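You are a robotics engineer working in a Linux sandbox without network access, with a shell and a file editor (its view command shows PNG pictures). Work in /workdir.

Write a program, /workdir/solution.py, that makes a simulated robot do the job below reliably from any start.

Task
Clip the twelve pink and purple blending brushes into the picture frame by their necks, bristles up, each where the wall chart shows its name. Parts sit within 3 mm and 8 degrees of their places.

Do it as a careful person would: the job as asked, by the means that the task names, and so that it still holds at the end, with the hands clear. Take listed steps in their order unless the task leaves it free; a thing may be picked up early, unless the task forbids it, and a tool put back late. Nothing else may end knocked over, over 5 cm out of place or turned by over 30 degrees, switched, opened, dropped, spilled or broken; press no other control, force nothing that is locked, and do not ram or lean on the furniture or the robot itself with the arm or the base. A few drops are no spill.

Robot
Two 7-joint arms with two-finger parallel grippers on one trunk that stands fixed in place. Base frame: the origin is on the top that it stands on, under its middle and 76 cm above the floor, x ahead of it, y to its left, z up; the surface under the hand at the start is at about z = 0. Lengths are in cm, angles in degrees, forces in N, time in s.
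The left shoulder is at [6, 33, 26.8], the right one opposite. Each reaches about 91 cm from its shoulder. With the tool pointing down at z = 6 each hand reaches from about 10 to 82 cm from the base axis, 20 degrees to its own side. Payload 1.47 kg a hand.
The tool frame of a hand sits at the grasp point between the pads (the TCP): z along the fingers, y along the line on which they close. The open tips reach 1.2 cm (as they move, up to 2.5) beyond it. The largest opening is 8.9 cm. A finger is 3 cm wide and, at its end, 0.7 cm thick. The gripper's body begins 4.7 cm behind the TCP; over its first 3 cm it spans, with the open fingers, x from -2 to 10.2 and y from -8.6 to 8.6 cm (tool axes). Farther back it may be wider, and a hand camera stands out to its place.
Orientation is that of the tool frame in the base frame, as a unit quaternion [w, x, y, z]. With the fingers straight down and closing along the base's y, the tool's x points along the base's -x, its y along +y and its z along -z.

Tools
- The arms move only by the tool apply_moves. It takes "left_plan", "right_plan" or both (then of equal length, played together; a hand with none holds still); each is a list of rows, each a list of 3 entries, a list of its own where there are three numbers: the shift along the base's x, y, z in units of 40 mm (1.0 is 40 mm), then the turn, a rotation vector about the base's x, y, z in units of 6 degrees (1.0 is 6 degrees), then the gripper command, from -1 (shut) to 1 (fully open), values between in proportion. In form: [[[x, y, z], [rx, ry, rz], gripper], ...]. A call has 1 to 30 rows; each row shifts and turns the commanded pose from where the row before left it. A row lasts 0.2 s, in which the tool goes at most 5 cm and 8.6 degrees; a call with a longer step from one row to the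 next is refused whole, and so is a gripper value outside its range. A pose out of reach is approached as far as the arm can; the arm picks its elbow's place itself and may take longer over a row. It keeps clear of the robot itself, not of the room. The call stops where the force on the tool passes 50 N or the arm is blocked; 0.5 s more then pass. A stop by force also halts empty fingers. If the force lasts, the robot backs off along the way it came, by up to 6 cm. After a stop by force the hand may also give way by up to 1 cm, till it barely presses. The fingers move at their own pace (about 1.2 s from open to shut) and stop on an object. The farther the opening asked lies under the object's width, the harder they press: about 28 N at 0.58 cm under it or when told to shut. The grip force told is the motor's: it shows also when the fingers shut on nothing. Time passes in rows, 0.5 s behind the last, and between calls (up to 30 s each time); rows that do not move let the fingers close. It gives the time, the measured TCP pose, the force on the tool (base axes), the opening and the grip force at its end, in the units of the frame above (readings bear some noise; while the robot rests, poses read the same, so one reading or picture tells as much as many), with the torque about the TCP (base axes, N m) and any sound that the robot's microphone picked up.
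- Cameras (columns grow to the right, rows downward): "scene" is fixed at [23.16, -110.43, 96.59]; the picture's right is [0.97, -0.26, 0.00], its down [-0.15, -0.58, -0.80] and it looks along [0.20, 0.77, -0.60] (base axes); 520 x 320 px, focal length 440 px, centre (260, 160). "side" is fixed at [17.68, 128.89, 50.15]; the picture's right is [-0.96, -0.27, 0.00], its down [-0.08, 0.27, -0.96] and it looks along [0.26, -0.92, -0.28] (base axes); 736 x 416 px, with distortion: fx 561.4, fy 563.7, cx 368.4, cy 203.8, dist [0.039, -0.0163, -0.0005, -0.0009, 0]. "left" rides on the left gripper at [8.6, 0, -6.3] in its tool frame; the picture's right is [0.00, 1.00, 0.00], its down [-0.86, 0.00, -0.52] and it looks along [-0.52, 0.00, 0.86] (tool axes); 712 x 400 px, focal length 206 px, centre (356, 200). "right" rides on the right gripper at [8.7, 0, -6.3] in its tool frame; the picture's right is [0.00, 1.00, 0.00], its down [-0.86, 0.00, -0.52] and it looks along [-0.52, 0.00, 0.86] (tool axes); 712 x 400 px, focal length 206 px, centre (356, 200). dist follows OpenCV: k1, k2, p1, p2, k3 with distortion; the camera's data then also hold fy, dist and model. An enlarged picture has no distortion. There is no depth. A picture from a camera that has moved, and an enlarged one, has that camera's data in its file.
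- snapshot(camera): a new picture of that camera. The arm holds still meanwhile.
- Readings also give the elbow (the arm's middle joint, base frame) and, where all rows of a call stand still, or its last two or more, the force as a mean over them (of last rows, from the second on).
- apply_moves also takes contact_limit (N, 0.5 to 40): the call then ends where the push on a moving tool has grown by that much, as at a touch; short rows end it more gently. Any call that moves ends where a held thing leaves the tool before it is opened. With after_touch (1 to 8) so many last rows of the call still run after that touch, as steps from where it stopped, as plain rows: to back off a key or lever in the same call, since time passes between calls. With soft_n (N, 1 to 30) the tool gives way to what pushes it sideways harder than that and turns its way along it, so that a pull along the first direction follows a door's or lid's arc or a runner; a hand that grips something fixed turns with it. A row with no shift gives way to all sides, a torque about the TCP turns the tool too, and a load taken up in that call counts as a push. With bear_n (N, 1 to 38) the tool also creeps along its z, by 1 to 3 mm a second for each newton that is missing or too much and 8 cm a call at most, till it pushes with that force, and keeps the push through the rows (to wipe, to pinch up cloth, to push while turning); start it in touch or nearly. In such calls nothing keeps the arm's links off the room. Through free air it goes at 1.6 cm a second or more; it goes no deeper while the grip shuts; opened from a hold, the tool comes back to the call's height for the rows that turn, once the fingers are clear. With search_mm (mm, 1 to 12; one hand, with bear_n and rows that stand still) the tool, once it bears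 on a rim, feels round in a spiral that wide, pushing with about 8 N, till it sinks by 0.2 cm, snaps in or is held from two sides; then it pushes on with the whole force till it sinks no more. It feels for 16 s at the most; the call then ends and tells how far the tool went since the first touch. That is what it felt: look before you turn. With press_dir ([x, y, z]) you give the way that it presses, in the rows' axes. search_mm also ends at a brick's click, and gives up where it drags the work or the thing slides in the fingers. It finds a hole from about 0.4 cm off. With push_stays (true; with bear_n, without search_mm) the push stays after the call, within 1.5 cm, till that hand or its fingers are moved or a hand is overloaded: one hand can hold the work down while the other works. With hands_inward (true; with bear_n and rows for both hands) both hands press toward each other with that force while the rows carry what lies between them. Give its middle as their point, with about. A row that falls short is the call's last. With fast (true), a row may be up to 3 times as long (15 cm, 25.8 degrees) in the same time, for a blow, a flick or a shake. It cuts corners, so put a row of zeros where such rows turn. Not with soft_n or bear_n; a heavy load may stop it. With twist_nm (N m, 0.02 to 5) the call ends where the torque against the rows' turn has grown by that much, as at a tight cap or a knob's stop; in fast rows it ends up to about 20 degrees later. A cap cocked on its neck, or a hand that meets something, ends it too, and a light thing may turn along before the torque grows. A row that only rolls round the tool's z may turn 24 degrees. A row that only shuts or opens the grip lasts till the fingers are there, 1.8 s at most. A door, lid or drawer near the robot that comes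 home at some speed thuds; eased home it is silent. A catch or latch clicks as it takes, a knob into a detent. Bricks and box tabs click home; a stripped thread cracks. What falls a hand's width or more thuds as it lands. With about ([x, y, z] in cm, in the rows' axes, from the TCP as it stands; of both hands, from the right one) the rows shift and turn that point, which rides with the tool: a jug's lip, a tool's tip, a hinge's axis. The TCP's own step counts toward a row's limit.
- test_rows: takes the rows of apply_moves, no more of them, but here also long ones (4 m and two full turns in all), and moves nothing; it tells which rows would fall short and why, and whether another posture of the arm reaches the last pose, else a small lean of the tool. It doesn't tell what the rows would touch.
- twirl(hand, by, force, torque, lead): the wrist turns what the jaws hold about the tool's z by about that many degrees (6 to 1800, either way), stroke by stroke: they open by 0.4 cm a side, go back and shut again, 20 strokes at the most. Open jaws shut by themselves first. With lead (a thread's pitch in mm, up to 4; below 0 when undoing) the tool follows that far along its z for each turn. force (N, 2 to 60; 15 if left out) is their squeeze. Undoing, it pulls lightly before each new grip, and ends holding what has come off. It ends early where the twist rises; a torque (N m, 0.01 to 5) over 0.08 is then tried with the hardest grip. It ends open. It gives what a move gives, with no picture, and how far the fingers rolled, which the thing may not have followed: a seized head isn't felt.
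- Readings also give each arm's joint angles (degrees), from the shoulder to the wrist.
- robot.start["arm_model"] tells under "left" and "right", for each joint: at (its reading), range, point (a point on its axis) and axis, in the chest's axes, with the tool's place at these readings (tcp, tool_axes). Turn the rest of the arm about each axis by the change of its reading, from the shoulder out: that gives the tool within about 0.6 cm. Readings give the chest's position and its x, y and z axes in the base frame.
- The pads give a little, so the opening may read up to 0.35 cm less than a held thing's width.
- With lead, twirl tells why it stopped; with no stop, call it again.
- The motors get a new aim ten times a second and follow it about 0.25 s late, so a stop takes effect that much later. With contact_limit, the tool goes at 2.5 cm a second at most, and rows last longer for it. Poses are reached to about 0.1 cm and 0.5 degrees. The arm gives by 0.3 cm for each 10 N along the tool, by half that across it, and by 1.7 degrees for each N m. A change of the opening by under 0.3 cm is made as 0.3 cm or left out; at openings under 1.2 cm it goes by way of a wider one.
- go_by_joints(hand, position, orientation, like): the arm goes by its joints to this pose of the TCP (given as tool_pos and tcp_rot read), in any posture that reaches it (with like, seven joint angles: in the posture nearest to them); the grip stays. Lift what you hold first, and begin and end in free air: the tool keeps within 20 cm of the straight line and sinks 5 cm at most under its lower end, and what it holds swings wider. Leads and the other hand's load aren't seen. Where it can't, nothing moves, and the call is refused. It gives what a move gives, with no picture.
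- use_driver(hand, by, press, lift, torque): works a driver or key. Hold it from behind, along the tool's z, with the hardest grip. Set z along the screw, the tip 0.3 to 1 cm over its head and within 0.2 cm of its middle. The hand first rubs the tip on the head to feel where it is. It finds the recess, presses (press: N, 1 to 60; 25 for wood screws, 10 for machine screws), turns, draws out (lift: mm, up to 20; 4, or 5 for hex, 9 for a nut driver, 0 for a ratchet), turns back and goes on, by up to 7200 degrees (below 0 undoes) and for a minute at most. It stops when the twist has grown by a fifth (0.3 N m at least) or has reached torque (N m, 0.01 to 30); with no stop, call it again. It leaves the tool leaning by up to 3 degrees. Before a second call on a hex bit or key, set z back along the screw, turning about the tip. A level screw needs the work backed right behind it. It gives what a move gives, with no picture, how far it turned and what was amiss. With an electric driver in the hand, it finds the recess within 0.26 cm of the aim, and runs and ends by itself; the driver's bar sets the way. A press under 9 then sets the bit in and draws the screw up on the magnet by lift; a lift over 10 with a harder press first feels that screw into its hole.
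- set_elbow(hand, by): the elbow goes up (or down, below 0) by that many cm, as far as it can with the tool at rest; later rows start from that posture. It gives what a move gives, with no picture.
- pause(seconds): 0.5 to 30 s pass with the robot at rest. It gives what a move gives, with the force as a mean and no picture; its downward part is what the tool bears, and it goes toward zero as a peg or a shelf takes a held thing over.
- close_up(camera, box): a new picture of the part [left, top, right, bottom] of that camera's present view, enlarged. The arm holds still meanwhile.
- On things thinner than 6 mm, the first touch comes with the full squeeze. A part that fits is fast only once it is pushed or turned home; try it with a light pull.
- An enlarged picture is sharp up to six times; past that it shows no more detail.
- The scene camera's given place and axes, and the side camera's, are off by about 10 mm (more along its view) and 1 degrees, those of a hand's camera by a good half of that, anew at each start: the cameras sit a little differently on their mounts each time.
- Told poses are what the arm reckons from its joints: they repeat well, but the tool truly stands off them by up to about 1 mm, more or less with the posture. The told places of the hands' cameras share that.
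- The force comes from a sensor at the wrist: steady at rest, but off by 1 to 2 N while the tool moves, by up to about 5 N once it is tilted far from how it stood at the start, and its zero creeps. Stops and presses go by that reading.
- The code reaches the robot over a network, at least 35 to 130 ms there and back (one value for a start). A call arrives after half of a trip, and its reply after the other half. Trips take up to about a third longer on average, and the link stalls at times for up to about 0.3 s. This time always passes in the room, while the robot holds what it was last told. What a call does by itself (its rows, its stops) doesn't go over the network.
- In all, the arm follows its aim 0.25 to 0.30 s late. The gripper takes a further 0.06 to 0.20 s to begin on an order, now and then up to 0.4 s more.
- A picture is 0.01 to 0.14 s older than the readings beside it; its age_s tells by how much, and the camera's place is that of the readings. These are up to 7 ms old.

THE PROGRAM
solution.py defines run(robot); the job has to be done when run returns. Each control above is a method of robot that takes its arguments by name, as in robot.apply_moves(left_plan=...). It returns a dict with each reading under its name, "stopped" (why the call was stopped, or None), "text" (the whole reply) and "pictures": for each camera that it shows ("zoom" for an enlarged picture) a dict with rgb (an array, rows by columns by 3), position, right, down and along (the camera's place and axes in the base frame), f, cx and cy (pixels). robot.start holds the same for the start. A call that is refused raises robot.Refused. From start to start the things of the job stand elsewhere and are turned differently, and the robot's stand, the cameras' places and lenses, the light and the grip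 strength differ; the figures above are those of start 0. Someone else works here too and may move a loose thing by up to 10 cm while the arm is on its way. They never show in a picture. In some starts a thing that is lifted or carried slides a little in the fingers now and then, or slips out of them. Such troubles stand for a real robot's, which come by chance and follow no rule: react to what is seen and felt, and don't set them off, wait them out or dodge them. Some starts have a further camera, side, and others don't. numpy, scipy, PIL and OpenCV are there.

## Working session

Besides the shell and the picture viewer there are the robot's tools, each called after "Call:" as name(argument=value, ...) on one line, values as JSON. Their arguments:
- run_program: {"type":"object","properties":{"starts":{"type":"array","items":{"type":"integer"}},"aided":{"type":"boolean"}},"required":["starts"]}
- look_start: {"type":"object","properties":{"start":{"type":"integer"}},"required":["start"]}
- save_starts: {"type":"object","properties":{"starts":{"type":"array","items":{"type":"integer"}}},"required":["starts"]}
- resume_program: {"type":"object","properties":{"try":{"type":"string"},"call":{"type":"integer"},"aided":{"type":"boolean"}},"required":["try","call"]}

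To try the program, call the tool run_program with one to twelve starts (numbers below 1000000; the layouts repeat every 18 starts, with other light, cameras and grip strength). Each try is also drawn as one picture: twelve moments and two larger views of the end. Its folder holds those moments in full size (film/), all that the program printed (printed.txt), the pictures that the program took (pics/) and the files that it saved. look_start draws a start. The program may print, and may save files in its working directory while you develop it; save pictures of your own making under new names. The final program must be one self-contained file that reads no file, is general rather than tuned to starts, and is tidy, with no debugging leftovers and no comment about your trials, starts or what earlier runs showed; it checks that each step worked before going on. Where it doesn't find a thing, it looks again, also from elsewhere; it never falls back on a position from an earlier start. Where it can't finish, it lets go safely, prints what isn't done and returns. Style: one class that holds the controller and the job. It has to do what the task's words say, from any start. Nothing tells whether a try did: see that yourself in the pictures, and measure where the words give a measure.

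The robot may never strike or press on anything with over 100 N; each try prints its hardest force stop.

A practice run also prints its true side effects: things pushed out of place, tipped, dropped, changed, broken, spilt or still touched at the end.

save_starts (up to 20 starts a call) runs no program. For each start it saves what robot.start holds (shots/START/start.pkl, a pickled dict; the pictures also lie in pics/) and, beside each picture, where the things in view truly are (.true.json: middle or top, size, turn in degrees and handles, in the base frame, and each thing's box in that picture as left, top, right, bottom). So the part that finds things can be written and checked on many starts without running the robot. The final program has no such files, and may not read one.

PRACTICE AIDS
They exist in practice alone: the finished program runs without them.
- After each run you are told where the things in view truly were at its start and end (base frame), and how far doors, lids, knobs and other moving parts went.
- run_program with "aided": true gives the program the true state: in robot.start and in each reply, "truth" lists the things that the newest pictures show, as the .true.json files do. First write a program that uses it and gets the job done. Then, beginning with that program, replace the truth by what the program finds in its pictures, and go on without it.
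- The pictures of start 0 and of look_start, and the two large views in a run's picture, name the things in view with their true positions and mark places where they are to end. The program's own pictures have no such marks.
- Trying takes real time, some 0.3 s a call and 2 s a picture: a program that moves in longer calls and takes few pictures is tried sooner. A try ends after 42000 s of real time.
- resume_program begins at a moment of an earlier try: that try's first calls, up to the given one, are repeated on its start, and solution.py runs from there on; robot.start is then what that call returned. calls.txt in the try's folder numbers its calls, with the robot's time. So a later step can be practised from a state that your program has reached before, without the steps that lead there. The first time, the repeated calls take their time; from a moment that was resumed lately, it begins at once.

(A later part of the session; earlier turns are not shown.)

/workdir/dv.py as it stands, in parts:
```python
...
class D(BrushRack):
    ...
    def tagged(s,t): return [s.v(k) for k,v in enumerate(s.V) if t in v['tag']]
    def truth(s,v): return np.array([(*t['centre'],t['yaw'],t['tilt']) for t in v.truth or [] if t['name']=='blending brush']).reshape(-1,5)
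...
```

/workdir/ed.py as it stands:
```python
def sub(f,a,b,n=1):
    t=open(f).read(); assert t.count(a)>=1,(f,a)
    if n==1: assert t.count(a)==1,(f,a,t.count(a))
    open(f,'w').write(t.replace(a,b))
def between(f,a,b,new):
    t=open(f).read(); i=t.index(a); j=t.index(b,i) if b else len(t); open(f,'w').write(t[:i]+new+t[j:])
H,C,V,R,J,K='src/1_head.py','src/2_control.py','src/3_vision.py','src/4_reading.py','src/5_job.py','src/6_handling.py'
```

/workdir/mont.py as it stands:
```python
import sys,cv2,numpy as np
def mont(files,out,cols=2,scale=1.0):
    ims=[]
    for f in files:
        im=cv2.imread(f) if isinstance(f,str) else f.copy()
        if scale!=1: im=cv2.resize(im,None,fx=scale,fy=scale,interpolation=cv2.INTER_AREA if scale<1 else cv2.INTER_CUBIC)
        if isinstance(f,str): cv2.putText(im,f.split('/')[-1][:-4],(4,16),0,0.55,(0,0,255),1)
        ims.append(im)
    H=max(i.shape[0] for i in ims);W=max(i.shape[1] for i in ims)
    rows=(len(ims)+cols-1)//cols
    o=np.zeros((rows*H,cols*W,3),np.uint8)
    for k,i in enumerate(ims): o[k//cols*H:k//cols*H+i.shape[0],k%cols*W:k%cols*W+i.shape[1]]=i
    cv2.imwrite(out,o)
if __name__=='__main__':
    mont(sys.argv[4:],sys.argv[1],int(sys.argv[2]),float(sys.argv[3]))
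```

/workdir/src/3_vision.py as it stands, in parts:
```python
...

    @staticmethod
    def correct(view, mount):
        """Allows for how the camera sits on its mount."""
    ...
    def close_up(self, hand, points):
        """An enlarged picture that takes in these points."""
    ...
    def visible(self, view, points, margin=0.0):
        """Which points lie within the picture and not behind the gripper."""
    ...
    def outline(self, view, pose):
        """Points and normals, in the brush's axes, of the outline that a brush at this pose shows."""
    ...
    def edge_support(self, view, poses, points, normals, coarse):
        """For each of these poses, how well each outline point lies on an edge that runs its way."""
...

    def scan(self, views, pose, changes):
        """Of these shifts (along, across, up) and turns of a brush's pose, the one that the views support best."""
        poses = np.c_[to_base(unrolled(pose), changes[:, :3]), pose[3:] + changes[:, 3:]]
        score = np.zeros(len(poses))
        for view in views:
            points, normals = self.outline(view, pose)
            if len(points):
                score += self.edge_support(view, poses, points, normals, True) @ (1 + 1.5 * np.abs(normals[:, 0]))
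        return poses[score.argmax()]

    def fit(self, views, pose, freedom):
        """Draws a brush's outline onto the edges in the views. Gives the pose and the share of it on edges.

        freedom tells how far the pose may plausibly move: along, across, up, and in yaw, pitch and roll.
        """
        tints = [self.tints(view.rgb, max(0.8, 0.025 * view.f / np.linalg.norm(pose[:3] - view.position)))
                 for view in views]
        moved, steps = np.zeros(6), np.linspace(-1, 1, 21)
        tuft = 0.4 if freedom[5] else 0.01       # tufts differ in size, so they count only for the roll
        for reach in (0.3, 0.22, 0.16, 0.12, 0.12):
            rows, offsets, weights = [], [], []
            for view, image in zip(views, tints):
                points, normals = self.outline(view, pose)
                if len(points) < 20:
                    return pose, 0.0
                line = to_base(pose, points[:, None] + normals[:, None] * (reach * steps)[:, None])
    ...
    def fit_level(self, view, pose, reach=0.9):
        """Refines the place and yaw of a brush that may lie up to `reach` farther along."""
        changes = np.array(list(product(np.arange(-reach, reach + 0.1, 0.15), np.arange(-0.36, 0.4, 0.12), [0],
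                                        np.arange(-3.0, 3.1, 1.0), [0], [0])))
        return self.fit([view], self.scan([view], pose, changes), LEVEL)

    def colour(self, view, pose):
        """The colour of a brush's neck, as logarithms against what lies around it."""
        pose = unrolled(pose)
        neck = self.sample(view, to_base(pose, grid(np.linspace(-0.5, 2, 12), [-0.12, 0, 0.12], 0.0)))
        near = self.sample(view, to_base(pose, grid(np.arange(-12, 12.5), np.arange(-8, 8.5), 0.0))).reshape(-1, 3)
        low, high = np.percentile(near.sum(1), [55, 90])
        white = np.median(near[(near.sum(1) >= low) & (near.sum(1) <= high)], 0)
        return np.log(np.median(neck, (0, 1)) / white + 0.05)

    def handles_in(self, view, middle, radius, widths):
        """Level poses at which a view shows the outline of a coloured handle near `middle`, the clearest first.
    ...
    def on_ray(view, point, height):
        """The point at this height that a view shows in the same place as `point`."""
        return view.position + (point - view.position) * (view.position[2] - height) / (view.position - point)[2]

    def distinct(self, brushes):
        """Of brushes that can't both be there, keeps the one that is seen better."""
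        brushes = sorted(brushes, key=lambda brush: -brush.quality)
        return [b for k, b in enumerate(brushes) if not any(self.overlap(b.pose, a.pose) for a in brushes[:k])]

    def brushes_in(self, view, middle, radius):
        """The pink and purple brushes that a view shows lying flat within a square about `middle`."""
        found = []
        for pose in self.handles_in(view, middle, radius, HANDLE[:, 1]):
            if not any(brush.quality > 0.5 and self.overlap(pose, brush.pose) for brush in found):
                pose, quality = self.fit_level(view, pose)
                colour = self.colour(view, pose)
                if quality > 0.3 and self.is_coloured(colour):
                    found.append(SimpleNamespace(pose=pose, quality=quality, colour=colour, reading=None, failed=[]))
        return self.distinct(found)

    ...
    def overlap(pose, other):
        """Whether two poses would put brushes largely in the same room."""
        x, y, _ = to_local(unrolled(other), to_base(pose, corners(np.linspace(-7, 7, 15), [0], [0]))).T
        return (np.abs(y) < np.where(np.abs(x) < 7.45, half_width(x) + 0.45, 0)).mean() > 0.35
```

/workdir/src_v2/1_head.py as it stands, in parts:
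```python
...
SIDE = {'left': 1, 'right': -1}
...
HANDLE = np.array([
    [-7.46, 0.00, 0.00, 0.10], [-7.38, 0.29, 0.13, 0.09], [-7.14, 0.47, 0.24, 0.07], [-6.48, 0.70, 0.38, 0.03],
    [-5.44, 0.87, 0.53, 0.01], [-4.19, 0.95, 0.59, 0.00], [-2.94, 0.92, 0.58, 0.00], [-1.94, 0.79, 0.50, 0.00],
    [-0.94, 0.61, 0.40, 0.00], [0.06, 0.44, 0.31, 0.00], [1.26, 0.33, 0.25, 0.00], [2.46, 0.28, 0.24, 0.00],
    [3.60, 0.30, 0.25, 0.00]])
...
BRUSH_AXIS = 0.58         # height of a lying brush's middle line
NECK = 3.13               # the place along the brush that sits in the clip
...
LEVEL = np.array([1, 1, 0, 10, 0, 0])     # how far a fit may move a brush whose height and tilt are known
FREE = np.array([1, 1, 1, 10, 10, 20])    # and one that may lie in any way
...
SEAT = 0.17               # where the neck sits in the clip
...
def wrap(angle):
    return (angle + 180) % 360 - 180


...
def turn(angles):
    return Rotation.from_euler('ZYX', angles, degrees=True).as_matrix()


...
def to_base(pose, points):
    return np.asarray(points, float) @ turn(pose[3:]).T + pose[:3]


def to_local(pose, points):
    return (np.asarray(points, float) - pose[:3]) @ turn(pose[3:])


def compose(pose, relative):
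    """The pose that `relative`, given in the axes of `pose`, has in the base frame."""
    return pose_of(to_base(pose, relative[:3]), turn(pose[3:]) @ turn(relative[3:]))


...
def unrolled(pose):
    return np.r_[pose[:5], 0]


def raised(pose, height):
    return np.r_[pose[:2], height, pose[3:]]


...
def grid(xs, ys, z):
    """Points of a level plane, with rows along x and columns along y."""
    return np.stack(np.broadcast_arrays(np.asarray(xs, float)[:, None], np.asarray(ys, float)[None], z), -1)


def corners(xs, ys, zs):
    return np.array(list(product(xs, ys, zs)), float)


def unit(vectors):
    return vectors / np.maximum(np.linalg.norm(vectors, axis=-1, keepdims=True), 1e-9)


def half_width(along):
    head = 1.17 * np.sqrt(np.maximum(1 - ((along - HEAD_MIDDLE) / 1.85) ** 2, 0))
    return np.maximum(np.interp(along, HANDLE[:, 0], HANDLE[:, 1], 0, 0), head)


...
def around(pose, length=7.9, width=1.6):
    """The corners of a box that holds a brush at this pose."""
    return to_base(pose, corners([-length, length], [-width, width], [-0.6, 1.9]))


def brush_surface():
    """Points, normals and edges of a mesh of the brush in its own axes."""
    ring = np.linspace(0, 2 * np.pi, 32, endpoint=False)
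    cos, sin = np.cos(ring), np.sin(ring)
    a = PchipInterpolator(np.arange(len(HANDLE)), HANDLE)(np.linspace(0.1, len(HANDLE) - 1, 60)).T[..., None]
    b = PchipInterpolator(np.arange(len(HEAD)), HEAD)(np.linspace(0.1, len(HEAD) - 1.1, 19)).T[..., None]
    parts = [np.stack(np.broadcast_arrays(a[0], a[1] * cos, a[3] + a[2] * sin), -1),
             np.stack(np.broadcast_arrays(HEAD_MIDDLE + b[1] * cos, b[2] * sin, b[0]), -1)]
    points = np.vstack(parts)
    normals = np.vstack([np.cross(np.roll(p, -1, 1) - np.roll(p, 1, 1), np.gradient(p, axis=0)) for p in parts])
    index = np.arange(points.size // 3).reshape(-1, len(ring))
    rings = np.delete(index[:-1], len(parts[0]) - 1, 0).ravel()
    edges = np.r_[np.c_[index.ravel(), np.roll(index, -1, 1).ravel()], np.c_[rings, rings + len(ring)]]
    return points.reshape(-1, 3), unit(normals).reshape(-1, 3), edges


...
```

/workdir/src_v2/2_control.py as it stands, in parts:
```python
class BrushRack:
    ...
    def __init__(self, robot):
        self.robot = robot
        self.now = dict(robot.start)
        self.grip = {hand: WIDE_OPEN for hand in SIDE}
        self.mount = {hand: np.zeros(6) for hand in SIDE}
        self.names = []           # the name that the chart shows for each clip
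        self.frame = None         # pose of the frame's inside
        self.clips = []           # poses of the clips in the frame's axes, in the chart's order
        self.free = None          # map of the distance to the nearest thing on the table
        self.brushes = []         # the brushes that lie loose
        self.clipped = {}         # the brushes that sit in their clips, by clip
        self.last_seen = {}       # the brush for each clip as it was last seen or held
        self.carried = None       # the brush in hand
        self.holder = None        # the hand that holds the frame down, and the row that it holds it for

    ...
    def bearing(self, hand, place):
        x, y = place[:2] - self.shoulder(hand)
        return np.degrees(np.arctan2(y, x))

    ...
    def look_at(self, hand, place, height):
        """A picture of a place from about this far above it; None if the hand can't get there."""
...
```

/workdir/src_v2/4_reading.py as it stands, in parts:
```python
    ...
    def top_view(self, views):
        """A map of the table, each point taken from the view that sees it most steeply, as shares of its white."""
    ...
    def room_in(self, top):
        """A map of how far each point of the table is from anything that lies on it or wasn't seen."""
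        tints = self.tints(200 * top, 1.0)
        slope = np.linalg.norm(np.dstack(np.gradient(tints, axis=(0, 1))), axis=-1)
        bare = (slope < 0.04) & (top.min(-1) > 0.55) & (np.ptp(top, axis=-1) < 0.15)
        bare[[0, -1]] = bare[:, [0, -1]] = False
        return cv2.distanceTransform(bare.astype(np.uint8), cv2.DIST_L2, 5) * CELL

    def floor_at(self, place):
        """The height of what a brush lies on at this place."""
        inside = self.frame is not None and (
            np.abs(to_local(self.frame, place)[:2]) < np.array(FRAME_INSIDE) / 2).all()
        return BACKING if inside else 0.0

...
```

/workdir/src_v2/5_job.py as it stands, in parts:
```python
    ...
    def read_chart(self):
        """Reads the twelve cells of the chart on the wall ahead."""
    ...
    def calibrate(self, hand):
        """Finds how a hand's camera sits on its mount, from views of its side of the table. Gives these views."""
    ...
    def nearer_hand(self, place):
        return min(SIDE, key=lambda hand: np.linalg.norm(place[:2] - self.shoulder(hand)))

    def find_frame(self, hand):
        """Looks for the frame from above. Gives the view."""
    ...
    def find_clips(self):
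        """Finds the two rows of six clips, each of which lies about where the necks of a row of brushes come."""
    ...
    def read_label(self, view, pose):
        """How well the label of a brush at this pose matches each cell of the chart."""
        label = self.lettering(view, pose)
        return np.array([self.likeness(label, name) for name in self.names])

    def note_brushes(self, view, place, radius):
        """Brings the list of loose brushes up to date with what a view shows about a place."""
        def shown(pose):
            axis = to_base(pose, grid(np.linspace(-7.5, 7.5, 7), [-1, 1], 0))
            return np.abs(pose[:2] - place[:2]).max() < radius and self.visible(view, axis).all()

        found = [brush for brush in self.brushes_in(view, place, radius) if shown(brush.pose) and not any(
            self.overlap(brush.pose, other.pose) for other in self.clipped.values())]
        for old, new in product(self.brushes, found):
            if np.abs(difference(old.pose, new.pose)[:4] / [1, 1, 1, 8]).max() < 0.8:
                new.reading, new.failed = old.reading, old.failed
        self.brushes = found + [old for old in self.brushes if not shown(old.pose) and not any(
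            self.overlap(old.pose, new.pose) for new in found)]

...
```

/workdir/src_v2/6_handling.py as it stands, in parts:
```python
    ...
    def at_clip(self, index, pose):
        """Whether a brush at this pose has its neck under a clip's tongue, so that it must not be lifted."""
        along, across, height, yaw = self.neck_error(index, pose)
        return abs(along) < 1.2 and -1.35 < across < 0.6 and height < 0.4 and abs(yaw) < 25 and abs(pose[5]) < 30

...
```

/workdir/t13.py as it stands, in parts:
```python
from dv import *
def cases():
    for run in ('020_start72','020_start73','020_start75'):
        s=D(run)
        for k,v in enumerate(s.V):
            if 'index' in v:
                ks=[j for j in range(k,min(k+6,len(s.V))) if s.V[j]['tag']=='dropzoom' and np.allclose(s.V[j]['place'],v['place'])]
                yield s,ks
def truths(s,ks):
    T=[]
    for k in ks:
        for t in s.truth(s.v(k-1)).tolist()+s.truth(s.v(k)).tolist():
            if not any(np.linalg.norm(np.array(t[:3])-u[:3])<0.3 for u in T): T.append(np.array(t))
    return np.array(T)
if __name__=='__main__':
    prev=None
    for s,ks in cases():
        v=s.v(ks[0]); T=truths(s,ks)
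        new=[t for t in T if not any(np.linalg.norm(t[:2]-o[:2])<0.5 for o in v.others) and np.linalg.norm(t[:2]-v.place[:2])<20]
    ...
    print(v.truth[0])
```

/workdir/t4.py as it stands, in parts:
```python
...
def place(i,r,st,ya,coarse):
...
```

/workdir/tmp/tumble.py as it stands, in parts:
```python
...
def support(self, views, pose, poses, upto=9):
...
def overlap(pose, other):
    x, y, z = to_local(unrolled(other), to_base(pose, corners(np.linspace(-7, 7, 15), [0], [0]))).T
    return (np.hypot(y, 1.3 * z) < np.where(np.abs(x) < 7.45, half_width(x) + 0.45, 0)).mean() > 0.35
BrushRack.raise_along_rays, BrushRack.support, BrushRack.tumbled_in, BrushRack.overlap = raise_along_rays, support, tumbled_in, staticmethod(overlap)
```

```bash
cd /workdir && python - <<'E'
from ed import *
between(V,"    def scan(self, views, pose, changes):","    def fit(self, views",'''    def scan(self, views, pose, poses):
        """Of these poses, which are much like `pose`, the one that the views support best, and that support."""
        score = np.zeros(len(poses))
        for view in views:
            points, normals = self.outline(view, pose)
            if len(points) >= 20:
                weights = 1 + 1.5 * np.abs(normals[:, 0])
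                score += self.edge_support(view, poses, points, normals, True) @ weights / weights.sum()
        return poses[score.argmax()], score.max()

''')
between(V,"        changes = np.array(list(product(np.arange(-reach","    def colour(",'''        poses = varied(pose, np.arange(-reach, reach + 0.1, 0.15), np.arange(-0.36, 0.4, 0.12), [0], range(-3, 4), [0])
        return self.fit([view], self.scan([view], pose, poses)[0], LEVEL)

''')
sub(H,"def raised(pose, height):",'''def varied(pose, along, across, up, yaw, pitch):
    """A pose under all combinations of these shifts and turns."""
    changes = np.array(list(product(along, across, up, yaw, pitch, [0])), float)
    return np.c_[to_base(unrolled(pose), changes[:, :3]), pose[3:] + changes[:, 3:]]


def raised(pose, height):''')
sub(V,"found.append(SimpleNamespace(pose=pose, quality=quality, colour=colour, reading=None, failed=[]))","found.append(loose_brush(pose, quality, colour))")
sub(H,"def brush_surface():",'''def loose_brush(pose, quality, colour, tumbled=False):
    """What is known of a brush: how it lies, how well it is seen, how its label reads, and which grasps failed."""
    return SimpleNamespace(pose=pose, quality=quality, colour=colour, tumbled=tumbled, reading=None, failed=[])


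def brush_surface():''')
sub(V,"    @staticmethod\n    def is_coloured",'''    def find_height(self, views, view, pose):
        """Of the heights and slopes at which a handle looks like this in one view, the best in all, and its support."""
        ends, poses = to_base(pose, [[-5, 0, 0], [2, 0, 0]]), []
        for heights in product(np.arange(0.5, 4.6, 0.25), repeat=2):
            tail, neck = (self.on_ray(view, end, height) for end, height in zip(ends, heights))
            x, y, z = way = unit(neck - tail)
            poses.append(np.r_[(tail + neck) / 2 + 1.5 * way, np.degrees([np.arctan2(y, x), -np.arcsin(z)]), 45])
        return self.scan(views, np.r_[pose[:5], 45], np.array(poses))

    def tumbled_in(self, views, middle, radius):
        """The pink and purple brushes that views from several sides show near `middle`, however they lie."""
        rough = [self.find_height(views, view, pose) for view in views
                 for pose in self.handles_in(view, middle, radius, HANDLE[:, 1:3].mean(1))[:30]]
        found = []
        for pose, _ in sorted(rough, key=lambda option: -option[1])[:40]:
            if any(brush.quality > 0.45 and self.overlap(pose, brush.pose) for brush in found):
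                continue
            rolled = [np.r_[pose[:5], roll] for roll in range(-150, 181, 30)]
            steps = np.array([-1, 0, 1])
            rolled = sorted((self.scan(views, start, varied(start, np.arange(-1.2, 1.3, 0.2), 0.15 * steps, 0.25 * steps,
                                                            2 * steps, 3 * steps)) for start in rolled),
                            key=lambda option: -option[1])
            pose, quality = max((self.fit(views, start, FREE) for start, _ in rolled[:4]), key=lambda fit: fit[1])
            colour = np.median([self.colour(view, pose) for view in views], 0)
            if quality > 0.33 and self.is_coloured(colour):
                found.append(loose_brush(np.r_[pose[:3], wrap(pose[3:])], quality, colour, True))
        return self.distinct(found)

    @staticmethod
    def is_coloured''')
between(V,"        x, y, _ = to_local(unrolled(other), to_base(pose",None,'''        x, y, z = to_local(unrolled(other), to_base(pose, corners(np.linspace(-7, 7, 15), [0], [0]))).T
        return (np.hypot(y, z) < np.where(np.abs(x) < 7.45, half_width(x) + 0.45, 0)).mean() > 0.35

''')
E
cat > t15.py <<'E'
from t13 import *
cv2.setNumThreads(1)
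C=list(cases()); part=int(sys.argv[1])
for n,(s,ks) in enumerate(C):
    if n%2!=part: continue
    v=s.v(ks[0]); V=[s.v(k-1) for k in ks]; T=truths(s,ks); t0=time.time()
    new=[t for t in T if not any(np.linalg.norm(t[:2]-o[:2])<0.5 for o in v.others) and np.abs(t[:2]-v.place[:2]).max()<15]
    F=s.tumbled_in(V,v.place,16)
    print(n,s.run_name[4:],ks[0],round(time.time()-t0,1),len(F))
    used=[]
    for b in F:
        c=to_base(b.pose,[0,0,0.62]); t=T[np.linalg.norm(T[:,:3]-c,axis=1).argmin()]; tilt=np.degrees(np.arccos(turn(b.pose[3:])[2,2]))
        e=np.r_[to_local(np.r_[t[:4],0,0],c),wrap(b.pose[3]-t[3]),tilt-t[4]]
        isnew=any(t is u or np.allclose(t,u) for u in new); ok=np.linalg.norm(e[:3])<1.5 and abs(e[3])<15
        if ok: used.append(t)
        if not ok or np.linalg.norm(e[:3])>0.4 or abs(e[4])>12 or b.quality<0.45 and isnew: print('    ',('NEW' if isnew else 'old') if ok else 'FALSE',b.pose.round(1),'q',round(b.quality,2),'err',e.round(1),b.colour.round(1))
    for t in new:
        if not any(np.allclose(t,u) for u in used): print('     MISSED',t,v.place.round())
E
(python t15.py 0 > tmp/a0.txt 2>&1 & python t15.py 1 > tmp/a1.txt 2>&1; wait); cat tmp/a0.txt tmp/a1.txt | sed 's/np.float64//g'
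```

```text
0 start72 55 23.5 1
2 start72 69 22.7 3
     old [ 33.6 -20.7   1.   -3.4  -4.8 118.9] q 0.52 err [ -0.1  -0.3  -0.5   1.6 118.8] [0.2 0.1 0.2]
4 start72 83 17.5 3
6 start73 55 17.6 3
     FALSE [ 41.3  26.3   2.6 169.9  17.3  63. ] q 0.34 err [ -4.9   1.2   0.6 170.9  41.3] [ 0.3 -0.1 -0.1]
8 start73 69 19.8 4
10 start73 84 21.2 5
     NEW [ 46.   25.8   1.2  -6.   -8.4 -26.9] q 0.52 err [-0.1  0.6 -0.3 -6.   6.1] [ 0.1 -0.4 -0.5]
     NEW [46.4 26.   1.3  5.  11.5  1.4] q 0.4 err [  0.5   0.5  -0.2   5.  -10.4] [ 0.2 -0.3 -0.4]
     FALSE [ 47.6  15.7   3.  -32.4  12.6  16.3] q 0.38 err [ 0.1  0.2  1.5 -1.4 20.5] [ 0.3 -0.  -0.1]
     NEW [  45.8   25.5    3.6   -7.7    2.5 -118.5] q 0.35 err [-0.2  0.6  1.2 -7.7 96.5] [ 0.2 -0.3 -0.3]
12 start75 39 16.3 1
14 start75 53 15.2 4
     NEW [ 41.6  10.7   2.2  32.2   3.9 155. ] q 0.62 err [ -0.1  -0.2  -1.    0.2 148.8] [ 0.4 -0.  -0.1]
     old [ 37.7  36.7   0.5   7.1  -1.5 -23. ] q 0.55 err [-0.1  0.1 -0.1 -0.9 23. ] [-0.2 -0.5 -0.6]
     NEW [ 41.1  10.4   2.7  43.3 -21.2  23.8] q 0.34 err [-0.8 -0.2  0.5 11.3 25.4] [ 0.3 -0.1 -0.2]
16 start75 67 24.2 4
     old [ 33.7 -16.    0.4  -3.9  -0.4  18.8] q 0.55 err [ 0.  -0.1 -0.2  0.1 18.8] [0.2 0.1 0.3]
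1 start72 62 15.1 3
     NEW [  36.    44.8    1.1   27.    -7.3 -179.1] q 0.43 err [-0.1 -0.  -0.2  0.  -0.3] [ 0.  -0.1 -0.1]
3 start72 76 18.4 2
     NEW [ 39.4  12.8   1.9 -12.4   2.    5.9] q 0.61 err [  0.1  -0.   -0.   -1.4 -13.8] [ 0.2 -0.3 -0.4]
5 start72 90 13.5 3
7 start73 62 12.7 8
     old [ 32.6 -17.1   0.4   1.   -3.1  23.2] q 0.55 err [-0.  -0.  -0.2  1.  23.4] [0.2 0.1 0.2]
     old [32.4 -7.6  0.3  9.   0.3 15.6] q 0.54 err [ 0.  -0.  -0.3  1.  15.6] [0.2 0.  0.2]
9 start73 76 14.2 8
     old [ 32.7 -14.3   0.5  -1.2  -0.9  14.5] q 0.57 err [-0.1 -0.  -0.1  1.8 14.5] [0.2 0.  0.2]
     old [ 32.6 -17.    0.7   0.8  -2.3  24.1] q 0.46 err [ 0.   0.   0.1  0.8 24.2] [ 0.2 -0.   0.2]
     FALSE [ 33.8  -7.9   3.8   8.4 -12.    1.6] q 0.43 err [ 1.3 -0.4  3.2  0.4 12.1] [ 0.2 -0.   0.1]
     old [32.5 -7.8  2.1 12.1 15.1 26.4] q 0.39 err [ 0.2 -0.3  1.4  4.1 30.2] [ 0.1 -0.1  0.1]
11 start73 91 17.8 8
     NEW [ 39.   -8.    2.3   1.    6.1 160.5] q 0.54 err [  0.1  -0.1  -0.1   2.  -14.4] [ 0.  -0.1  0.3]
     old [32.4 -7.6  1.   9.3 -5.7 -1.1] q 0.45 err [-0.1  0.2  0.4  1.3  5.8] [ 0.1 -0.1  0.2]
     FALSE [ 35.4 -11.8   2.9  -2.2  20.5  25.3] q 0.35 err [ 0.4  0.3  2.2 -1.2 32.1] [-0.4 -0.5 -0.2]
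13 start75 46 19.7 3
     MISSED [41.7 10.7  2.7 32.   6. ] [36. -1.]
15 start75 60 19.9 5
     NEW [ 43.4   2.6   2.1  33.4  -2.8 153.4] q 0.55 err [ -0.1  -0.2  -0.3   0.4 -18.7] [-0.4 -0.9  0. ]
     NEW [ 35.9  -4.1   2.6 -30.1 -14.7 -89.4] q 0.42 err [0.4 0.  0.4 7.9 6.4] [-0.2 -0.7  0.2]
     FALSE [ 38.2  -3.9   2.8 175.3 -24.5 110.6] q 0.37 err [   1.8    1.3    0.4 -146.7   25.7] [-0.8 -0.9 -0.5]
17 start75 74 23.2 1
     NEW [46.  29.4  0.7 -6.9 -1.8 22.4] q 0.53 err [ 0.1 -0.2  0.1  2.1 22.5] [ 0.1 -0.1 -0.1]
     MISSED [35.  31.5  1.  30.  90. ] [49. 27.]
```

```bash
cd /workdir && python - <<'E'
from ed import *
sub(V,'''        tints = [self.tints(view.rgb, max(0.8, 0.025 * view.f / np.linalg.norm(pose[:3] - view.position)))
                 for view in views]
''','''        views = [view for view in views if len(self.outline(view, pose)[0]) > 80]
        tints = [self.tints(view.rgb, max(0.8, 0.025 * view.f / np.linalg.norm(pose[:3] - view.position)))
                 for view in views]
        if not views:
            return pose, 0.0
''')
E
sed -i 's/V=\[s.v(k-1) for k in ks\]/V=[s.v(k-int(sys.argv[2])) for k in ks]/' t15.py
(python t15.py 0 0 > tmp/a0.txt 2>&1 & python t15.py 1 0 > tmp/a1.txt 2>&1; wait); cat tmp/a0.txt tmp/a1.txt | sed 's/np.float64//g'; python - <<'E'
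import sys; sys.path.insert(0,'/workdir')
from dv import *
s=D('019_start55')
for t in ('take','sight'):
    L=[]
    for v in s.tagged(t)[:20]:
        T=s.truth(v); c=v.tool[:2]; b=T[np.linalg.norm(T[:,:2]-c-[6,0],axis=1).argmin()]
        L.append(len(s.outline(v,np.r_[b[:2],b[2]-0.62,b[3],0,0])[0]))
    print(t,L)
E
```

```text
0 start72 55 22.8 1
2 start72 69 17.9 3
     old [ 33.8 -20.9   0.6  -0.4 -12.7  94.7] q 0.47 err [ 0.1 -0.5 -0.6  4.6 94.6] [0.2 0.1 0.2]
4 start72 83 15.8 3
6 start73 55 23.5 2
8 start73 69 21.4 5
     FALSE [  53.5   36.5    3.   -17.9  -21.5 -120.8] q 0.36 err [ -0.5  -0.2   1.6  -4.9 118.4] [-0.1 -0.1 -0.1]
10 start73 84 20.4 4
     NEW [46.  25.7  1.5 -4.8 -9.6 -2.2] q 0.46 err [ -0.2   0.3   0.1  -4.8 -12.2] [ 0.2 -0.3 -0.4]
     FALSE [  52.2   26.7    3.  -166.4  -23.8   63.9] q 0.35 err [   6.     1.8    1.1 -166.4   44.3] [-1.  -1.4 -1.4]
     FALSE [ 51.6  26.4   3.1 -13.3 -23.5 -61.4] q 0.33 err [  5.5   1.4   1.3 -13.3  42. ] [-0.2 -0.7 -0.5]
12 start75 39 18.1 1
14 start75 53 15.9 3
16 start75 67 28.0 4
     FALSE [  51.3   -4.4    1.7 -177.2   -1.9  -95.1] q 0.38 err [  5.9   9.1   0.5 163.8  95.1] [-1.1 -1.  -0.7]
     old [ 33.8 -16.1   0.3  -2.   -3.9  25.2] q 0.36 err [ 0.1 -0.3 -0.3  2.  25.5] [0.3 0.1 0.3]
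     MISSED [ 35.9  -3.3   2.2 -38.   83. ] [50. -7.]
1 start72 62 16.1 3
3 start72 76 19.2 3
     NEW [ 39.4  13.1   1.1 -11.5  -5.2  35.3] q 0.37 err [-0.1 -0.1 -1.  -0.5 15.7] [ 0.2 -0.3 -0.4]
5 start72 90 10.4 4
     FALSE [ 38.1  13.6   3.3 176.2 -29.6 -93.1] q 0.34 err [  -1.3   -0.1    0.7 -172.8   72.7] [ 0.4  0.  -0. ]
7 start73 62 12.7 8
     old [ 32.2 -22.8   0.6   4.6  -1.8  13.7] q 0.61 err [-0.  -0.1  0.   0.6 13.8] [-0.7 -1.2 -0.2]
     old [32.3 -7.6  0.4  8.6  0.9 12.5] q 0.59 err [-0.  -0.1 -0.2  0.6 12.6] [0.2 0.  0.2]
9 start73 76 14.8 6
     old [ 32.6 -14.4   0.5  -1.1  -0.6  14.8] q 0.6 err [-0.1 -0.1 -0.1  1.9 14.8] [0.2 0.1 0.2]
     FALSE [32.7 -6.7  3.1  4.  21.2 58.4] q 0.35 err [ 0.5  0.4  2.2 -4.  60.8] [0.1 0.1 0. ]
11 start73 91 17.2 7
     old [ 32.4  -7.6   1.2   9.2  -7.7 178.8] q 0.43 err [  0.1   0.1  -0.6   1.2 172.2] [ 0.1 -0.1  0.2]
13 start75 46 22.3 4
15 start75 60 23.7 3
     MISSED [ 35.9  -3.3   2.2 -38.   83. ] [44.  2.]
17 start75 74 18.2 1
     MISSED [35.  31.5  1.  30.  90. ] [49. 27.]
take [145, 192, 132, 147, 134, 136, 197, 144, 147, 148, 141, 155, 195, 146, 158, 153]
sight [151, 155, 158, 139, 150, 151, 158, 135, 152, 151, 143, 145, 139, 148, 151, 145, 136, 151, 155, 152]
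```

```bash
cd /workdir && python - <<'E'
from ed import *
between(V,"    def scan(self, views, pose, poses):","    def fit(self, views",'''    def scan(self, views, pose, poses, ends=0.0, head=1.0):
        """Of these poses, which are much like `pose`, the one that the views support best, and that support.

        ends is the added weight of edges across the brush, and head the weight of its head.
        """
        score = np.zeros(len(poses))
        for view in views:
            points, normals = self.outline(view, pose)
            if len(points) > 80:
                weights = (1 + ends * np.abs(normals[:, 0])) * np.where(points[:, 0] > 3.5, head, 1)
                score += self.edge_support(view, poses, points, normals, True) @ weights / weights.sum()
        return poses[score.argmax()], score.max()

''')
sub(V,"self.scan([view], pose, poses)[0]","self.scan([view], pose, poses, ends=1.5)[0]")
sub(V,"np.r_[pose[:5], 45], np.array(poses))","np.r_[pose[:5], 45], np.array(poses), head=0.01)")
E
grep -n "def \(scan\|fit\|find_height\|tumbled_in\|handles_in\)" src/3_vision.py
(python t15.py 0 0 > tmp/a0.txt 2>&1 & python t15.py 1 0 > tmp/a1.txt 2>&1; wait); cat tmp/a0.txt tmp/a1.txt | sed 's/np.float64//g'; echo WIDE;(python t15.py 0 1 > tmp/a0.txt 2>&1 & python t15.py 1 1 > tmp/a1.txt 2>&1; wait); cat tmp/a0.txt tmp/a1.txt | sed 's/np.float64//g' | grep -v " old "
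```

```text
155:    def scan(self, views, pose, poses, ends=0.0, head=1.0):
168:    def fit(self, views, pose, freedom):
219:    def fit_level(self, view, pose, reach=0.9):
233:    def handles_in(self, view, middle, radius, widths):
289:    def find_height(self, views, view, pose):
298:    def tumbled_in(self, views, middle, radius):
0 start72 55 22.3 1
2 start72 69 14.6 3
     old [ 33.7 -21.    0.5  -4.7  -1.6  13.5] q 0.46 err [ 0.  -0.1 -0.1  0.3 13.6] [0.2 0.1 0.2]
4 start72 83 13.0 3
6 start73 55 17.7 2
8 start73 69 14.4 3
     NEW [46.1 25.8  1.6 -0.9  0.7  3.1] q 0.52 err [  0.    0.3   0.1  -0.9 -18.8] [ 0.3 -0.2 -0.2]
     MISSED [ 54.3  37.    1.2 -13.    0. ] [44. 30.]
10 start73 84 17.1 2
12 start75 39 18.0 1
14 start75 53 14.1 3
16 start75 67 21.6 5
     old [ 33.7 -16.1   0.3  -3.4  -1.6  18.1] q 0.41 err [ 0.  -0.2 -0.3  0.6 18.2] [0.3 0.1 0.3]
     FALSE [44.7 -4.1  0.7 -0.6 -0.4 99.2] q 0.36 err [ -2.9  -6.8  -1.2 -33.6 -72.8] [-0.5 -0.3 -0.1]
1 start72 62 10.9 3
3 start72 76 18.4 2
5 start72 90 6.4 3
7 start73 62 12.1 8
9 start73 76 14.2 5
     old [ 32.6 -14.4   0.5  -1.5  -0.4  13.1] q 0.6 err [-0.1 -0.1 -0.1  1.5 13.1] [0.2 0.1 0.2]
11 start73 91 21.2 7
13 start75 46 20.9 4
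15 start75 60 22.5 4
     NEW [  35.4   -3.8    2.1  -37.9   -7.8 -109.6] q 0.41 err [-0.1 -0.2 -0.3  0.1 26.4] [-0.2 -0.8  0.2]
17 start75 74 16.9 1
     MISSED [35.  31.5  1.  30.  90. ] [49. 27.]
WIDE
0 start72 55 20.5 1
2 start72 69 16.8 3
4 start72 83 18.5 3
6 start73 55 11.0 3
     NEW [ 45.7  26.    2.6 -12.4  -4.  -95. ] q 0.36 err [ -0.3   1.1   0.3 -11.4  72. ] [ 0.2 -0.3 -0.4]
8 start73 69 17.9 4
10 start73 84 18.7 4
     NEW [ 46.   25.8   1.2  -5.5  -7.9 -23.9] q 0.54 err [-0.1  0.6 -0.4 -5.5  3.1] [ 0.1 -0.4 -0.5]
     NEW [46.4 26.   1.3  5.  11.5  1.4] q 0.4 err [  0.5   0.5  -0.2   5.  -10.4] [ 0.2 -0.3 -0.4]
     NEW [ 46.7  25.3   2.7  -1.5 -14.8  84.6] q 0.34 err [ 0.5 -0.8  0.7 -1.5 62.8] [ 0.  -0.3 -0.4]
12 start75 39 14.5 1
14 start75 53 18.0 3
     NEW [ 41.5  10.6   2.1  34.6  -3.1 -21.7] q 0.57 err [-0.2  0.2 -0.   2.6 16. ] [ 0.4 -0.  -0.1]
16 start75 67 17.2 4
     NEW [ 35.6  -3.9   1.9 -38.1  -3.  -66.4] q 0.59 err [  0.1  -0.1  -0.   -0.1 -16.5] [-0.2 -0.7  0.1]
1 start72 62 14.0 4
     NEW [  36.    44.8    1.1   26.7   -6.5 -178.1] q 0.44 err [-0.1 -0.  -0.1 -0.3  0.2] [ 0.  -0.1 -0.1]
3 start72 76 20.4 2
5 start72 90 9.1 3
7 start73 62 13.6 8
     NEW [33.6 -9.6  0.3  6.4 -1.6 18.3] q 0.59 err [-0.   0.  -0.3  0.4 15.3] [0.2 0.1 0.2]
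9 start73 76 13.9 9
     NEW [33.5 -9.6  0.6  6.4 -1.1 20.4] q 0.58 err [-0.1 -0.  -0.1  0.4 17.4] [0.3 0.2 0.3]
     FALSE [ 33.8  -7.9   3.8   8.4 -12.    1.6] q 0.43 err [ 1.3 -0.4  3.2  0.4 12.1] [ 0.2 -0.   0.1]
     FALSE [ 32.6 -12.7   2.7  11.1 -15.5 -28. ] q 0.39 err [-0.4  2.   2.1 14.1 31.7] [-0.4 -0.6 -0.2]
     NEW [ 34.5 -12.    1.4 -13.   26.4  -2. ] q 0.35 err [ -0.5   0.3   0.7 -12.   26.5] [-0.4 -1.  -0. ]
11 start73 91 17.2 8
     NEW [ 35.4 -12.3   0.9  -6.7  26.4  86.8] q 0.34 err [ 0.1 -0.5 -0.3 -5.7 87.1] [-0.5 -1.  -0.1]
13 start75 46 20.7 4
15 start75 60 16.9 6
     FALSE [  37.4   -4.6    1.9 -174.8   -2.7  -87.6] q 0.37 err [   2.4   -0.6   -0.3 -136.8    4.6] [-0.8 -0.9 -0.5]
     FALSE [ 49.6  -3.9   2.1   3.1 -13.5  54.2] q 0.37 err [   1.2   -9.2    0.6  -29.9 -116.6] [-0.4 -0.3 -0.1]
17 start75 74 25.6 1
     NEW [45.9 29.4  0.7 -7.4 -1.9 18.8] q 0.56 err [ 0.  -0.2  0.1  1.6 18.9] [ 0.1 -0.1 -0.2]
     MISSED [35.  31.5  1.  30.  90. ] [49. 27.]
```

```bash
cd /workdir && python - <<'E'
from ed import *
# ---- state
sub(H,"        self.clipped = {}         # the brushes that sit in their clips, by clip\n","        self.legible = 1.0        # the likeness to a name that a label has when it gives that name\n        self.clipped = set()      # the clips whose brushes sit in them\n")
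# ---- job
between(J,"    def note_brushes(self, view, place, radius):",None,'''    def name_of(self, brush):
        """The cell of the chart whose name a brush's label gives; None if it gives none clearly."""
        if brush.reading is None:
            return None
        second, best = np.sort(brush.reading)[-2:]
        return int(brush.reading.argmax()) if best > self.legible or best > max(second + 0.13, 0.55) else None

    def named(self, index):
        """The loose brush whose label gives the name in this cell of the chart."""
        brushes = [brush for brush in self.brushes if self.name_of(brush) == index]
        return max(brushes, key=lambda brush: brush.reading[index], default=None)

    def seated_pose(self, index):
        return compose(compose(self.frame, self.clips[index]), np.array([-NECK, SEAT, BRUSH_AXIS, 0, 0, 0]))

    def note_brushes(self, view, place, radius):
        """Brings the list of loose brushes up to date with what a view shows about a place."""
        def shown(pose):
            axis = to_base(pose, grid(np.linspace(-7.5, 7.5, 7), [-1, 1], 0))
            return np.abs(pose[:2] - place[:2]).max() < radius and self.visible(view, axis).all()

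        found = [brush for brush in self.brushes_in(view, place, radius) if shown(brush.pose) and not any(
            self.overlap(brush.pose, self.seated_pose(index)) for index in self.clipped)]
        for old, new in product(self.brushes, found):
            if same_place(old.pose, new.pose):
                new.reading, new.failed = old.reading, old.failed
        self.brushes = found + [old for old in self.brushes if not shown(old.pose) and not any(
            self.overlap(old.pose, new.pose) for new in found)]

    def look_around(self, place, height, radius=14):
        """Looks for brushes that lie flat about a place, and reads the labels of those that are new."""
        hand = self.nearer_hand(place)
        view = self.look_at(hand, place, height)
        if view is None:
            return None
        self.note_brushes(view, place, radius)
        for brush in self.brushes:
            if brush.reading is None and np.linalg.norm(brush.pose[:2] - place[:2]) < radius:
                label = to_base(brush.pose, corners([-7.5, 0.5], [-1, 1], [0.4]))
                brush.reading = self.read_label(self.close_up(hand, label), brush.pose)
        return view

    def examine(self, place, points, height, radius):
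        """The brushes about a place, however they lie, from close-ups of these points from three sides."""
        hand, views = self.nearer_hand(place), []
        for offset in ([2, 8, 0], [-6, 0, 0], [2, -8, 0]):
            if self.go_above(hand, place[:2] + (turn([self.bearing(hand, place), 0, 0]) @ offset)[:2], height):
                views.append(self.close_up(hand, points))
        return self.tumbled_in(views, place, radius) if len(views) > 1 else []

    def lies_flat(self, pose):
        height = pose[2] - self.floor_at(pose[:3]) - BRUSH_AXIS
        return abs(height) < 0.3 and abs(pose[4]) < 2 and abs(pose[5]) < 15

    def tumbled_near(self, place, index):
        """A brush of the colour that belongs in a clip which lies near a place, but not flat and bristles up."""
        def unlike(brush):
            change = brush.colour - self.last_seen[index].colour
            return np.linalg.norm(change - 0.6 * change.mean())

        others = [self.seated_pose(k) for k in self.clipped] + [
            brush.pose for brush in self.brushes if self.name_of(brush) not in (index, None)]
        area = corners(place[0] + np.array([-15, 15]), place[1] + np.array([-15, 15]), [1])
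        found = [brush for brush in self.examine(place, area, 24, 14)
                 if unlike(brush) < 0.7 and not any(same_place(brush.pose, other) for other in others)]
        for rough in sorted(found, key=lambda brush: unlike(brush) - 2 * brush.quality)[:3]:
            for brush in self.examine(rough.pose, around(rough.pose, 9.5, 4), 19, 3):
                if brush.quality < 0.4 or unlike(brush) > 0.7 or any(same_place(brush.pose, other) for other in others):
                    continue
                if self.lies_flat(brush.pose) or self.at_clip(index, brush.pose):
                    self.last_seen[index].pose = brush.pose
                    return None
                for old in self.brushes:
                    brush.failed = old.failed if same_place(old.pose, brush.pose) else brush.failed
                self.brushes = [brush] + [old for old in self.brushes if not same_place(old.pose, brush.pose)]
                return brush
        return None

    def find(self, index, doubtful):
        """Looks for the brush that belongs in a clip until it lies in the middle of the view.

        If it is doubtful that the brush still lies flat, or it isn't seen so, it is looked for from several sides.
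        """
        brush = self.named(index)
        self.last_seen[index] = last = brush or self.last_seen.get(index)
        start = (last.pose if last else self.frame)[:2]
        places = sorted(corners([24, 40, 56], [-44, -22, 0, 22, 44], [0])[:, :2],
                        key=lambda place: np.linalg.norm(place - start))
        for other in self.brushes if brush is None else []:
            other.reading = None if self.name_of(other) is None else other.reading
        places, place = [start] * (not doubtful) + places, start
        for _ in range(len(places) + 6):
            if doubtful and last and np.linalg.norm(place - start) < 26:
                before, tumbled = last.pose, self.tumbled_near(place, index)
                if tumbled:
                    self.last_seen[index] = tumbled
                    return tumbled
                doubtful, place = last.pose is before, (place if last.pose is before else last.pose[:2])
            self.look_around(place, 22 if brush or place is start else 28)
            brush = self.named(index)
            if brush and np.linalg.norm(brush.pose[:2] - place) < 3:
                self.last_seen[index] = brush
                return brush
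            if not (brush or places):
                break
            doubtful, place = doubtful or not brush, brush.pose[:2] if brush else places.pop(0)
        raise RuntimeError('the brush was not found')

    def prepare(self):
        self.read_chart()
        views = self.calibrate('right') + self.calibrate('left')
        views.append(self.find_frame('right'))
        self.find_clips()
        for side, x in product(SIDE.values(), (-9, -25)):
            views.append(self.look_around(self.frame[:2] + [x, 31 * side], 28))
        self.free = self.room_in(self.top_view([view for view in views if view]))
        readings = [brush.reading for brush in self.brushes if brush.reading is not None]
        self.legible = max(0.84 * np.median(np.max(readings, 0)), 0.6) if readings else 0.64
        self.last_seen = {index: self.named(index) for index in range(len(self.clips))}

''')
E
sed -n 1,5p src/6_handling.py
```

```text
    # ---------------------------------------------------------------- taking and laying down

    def obstacles(self, brush):
        """Points of the other brushes, the frame and the clips near a brush."""
        span = np.arange(-10, 10, 0.15)Traceback (most recent call last):
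  File "<stdin>", line 3, in <module>
  File "/workdir/ed.py", line 2, in sub
    t=open(f).read(); assert t.count(a)>=1,(f,a)
                             ^^^^^^^^^^^^^
AssertionError: ('src/1_head.py', '        self.clipped = {}         # the brushes that sit in their clips, by clip\n')
```

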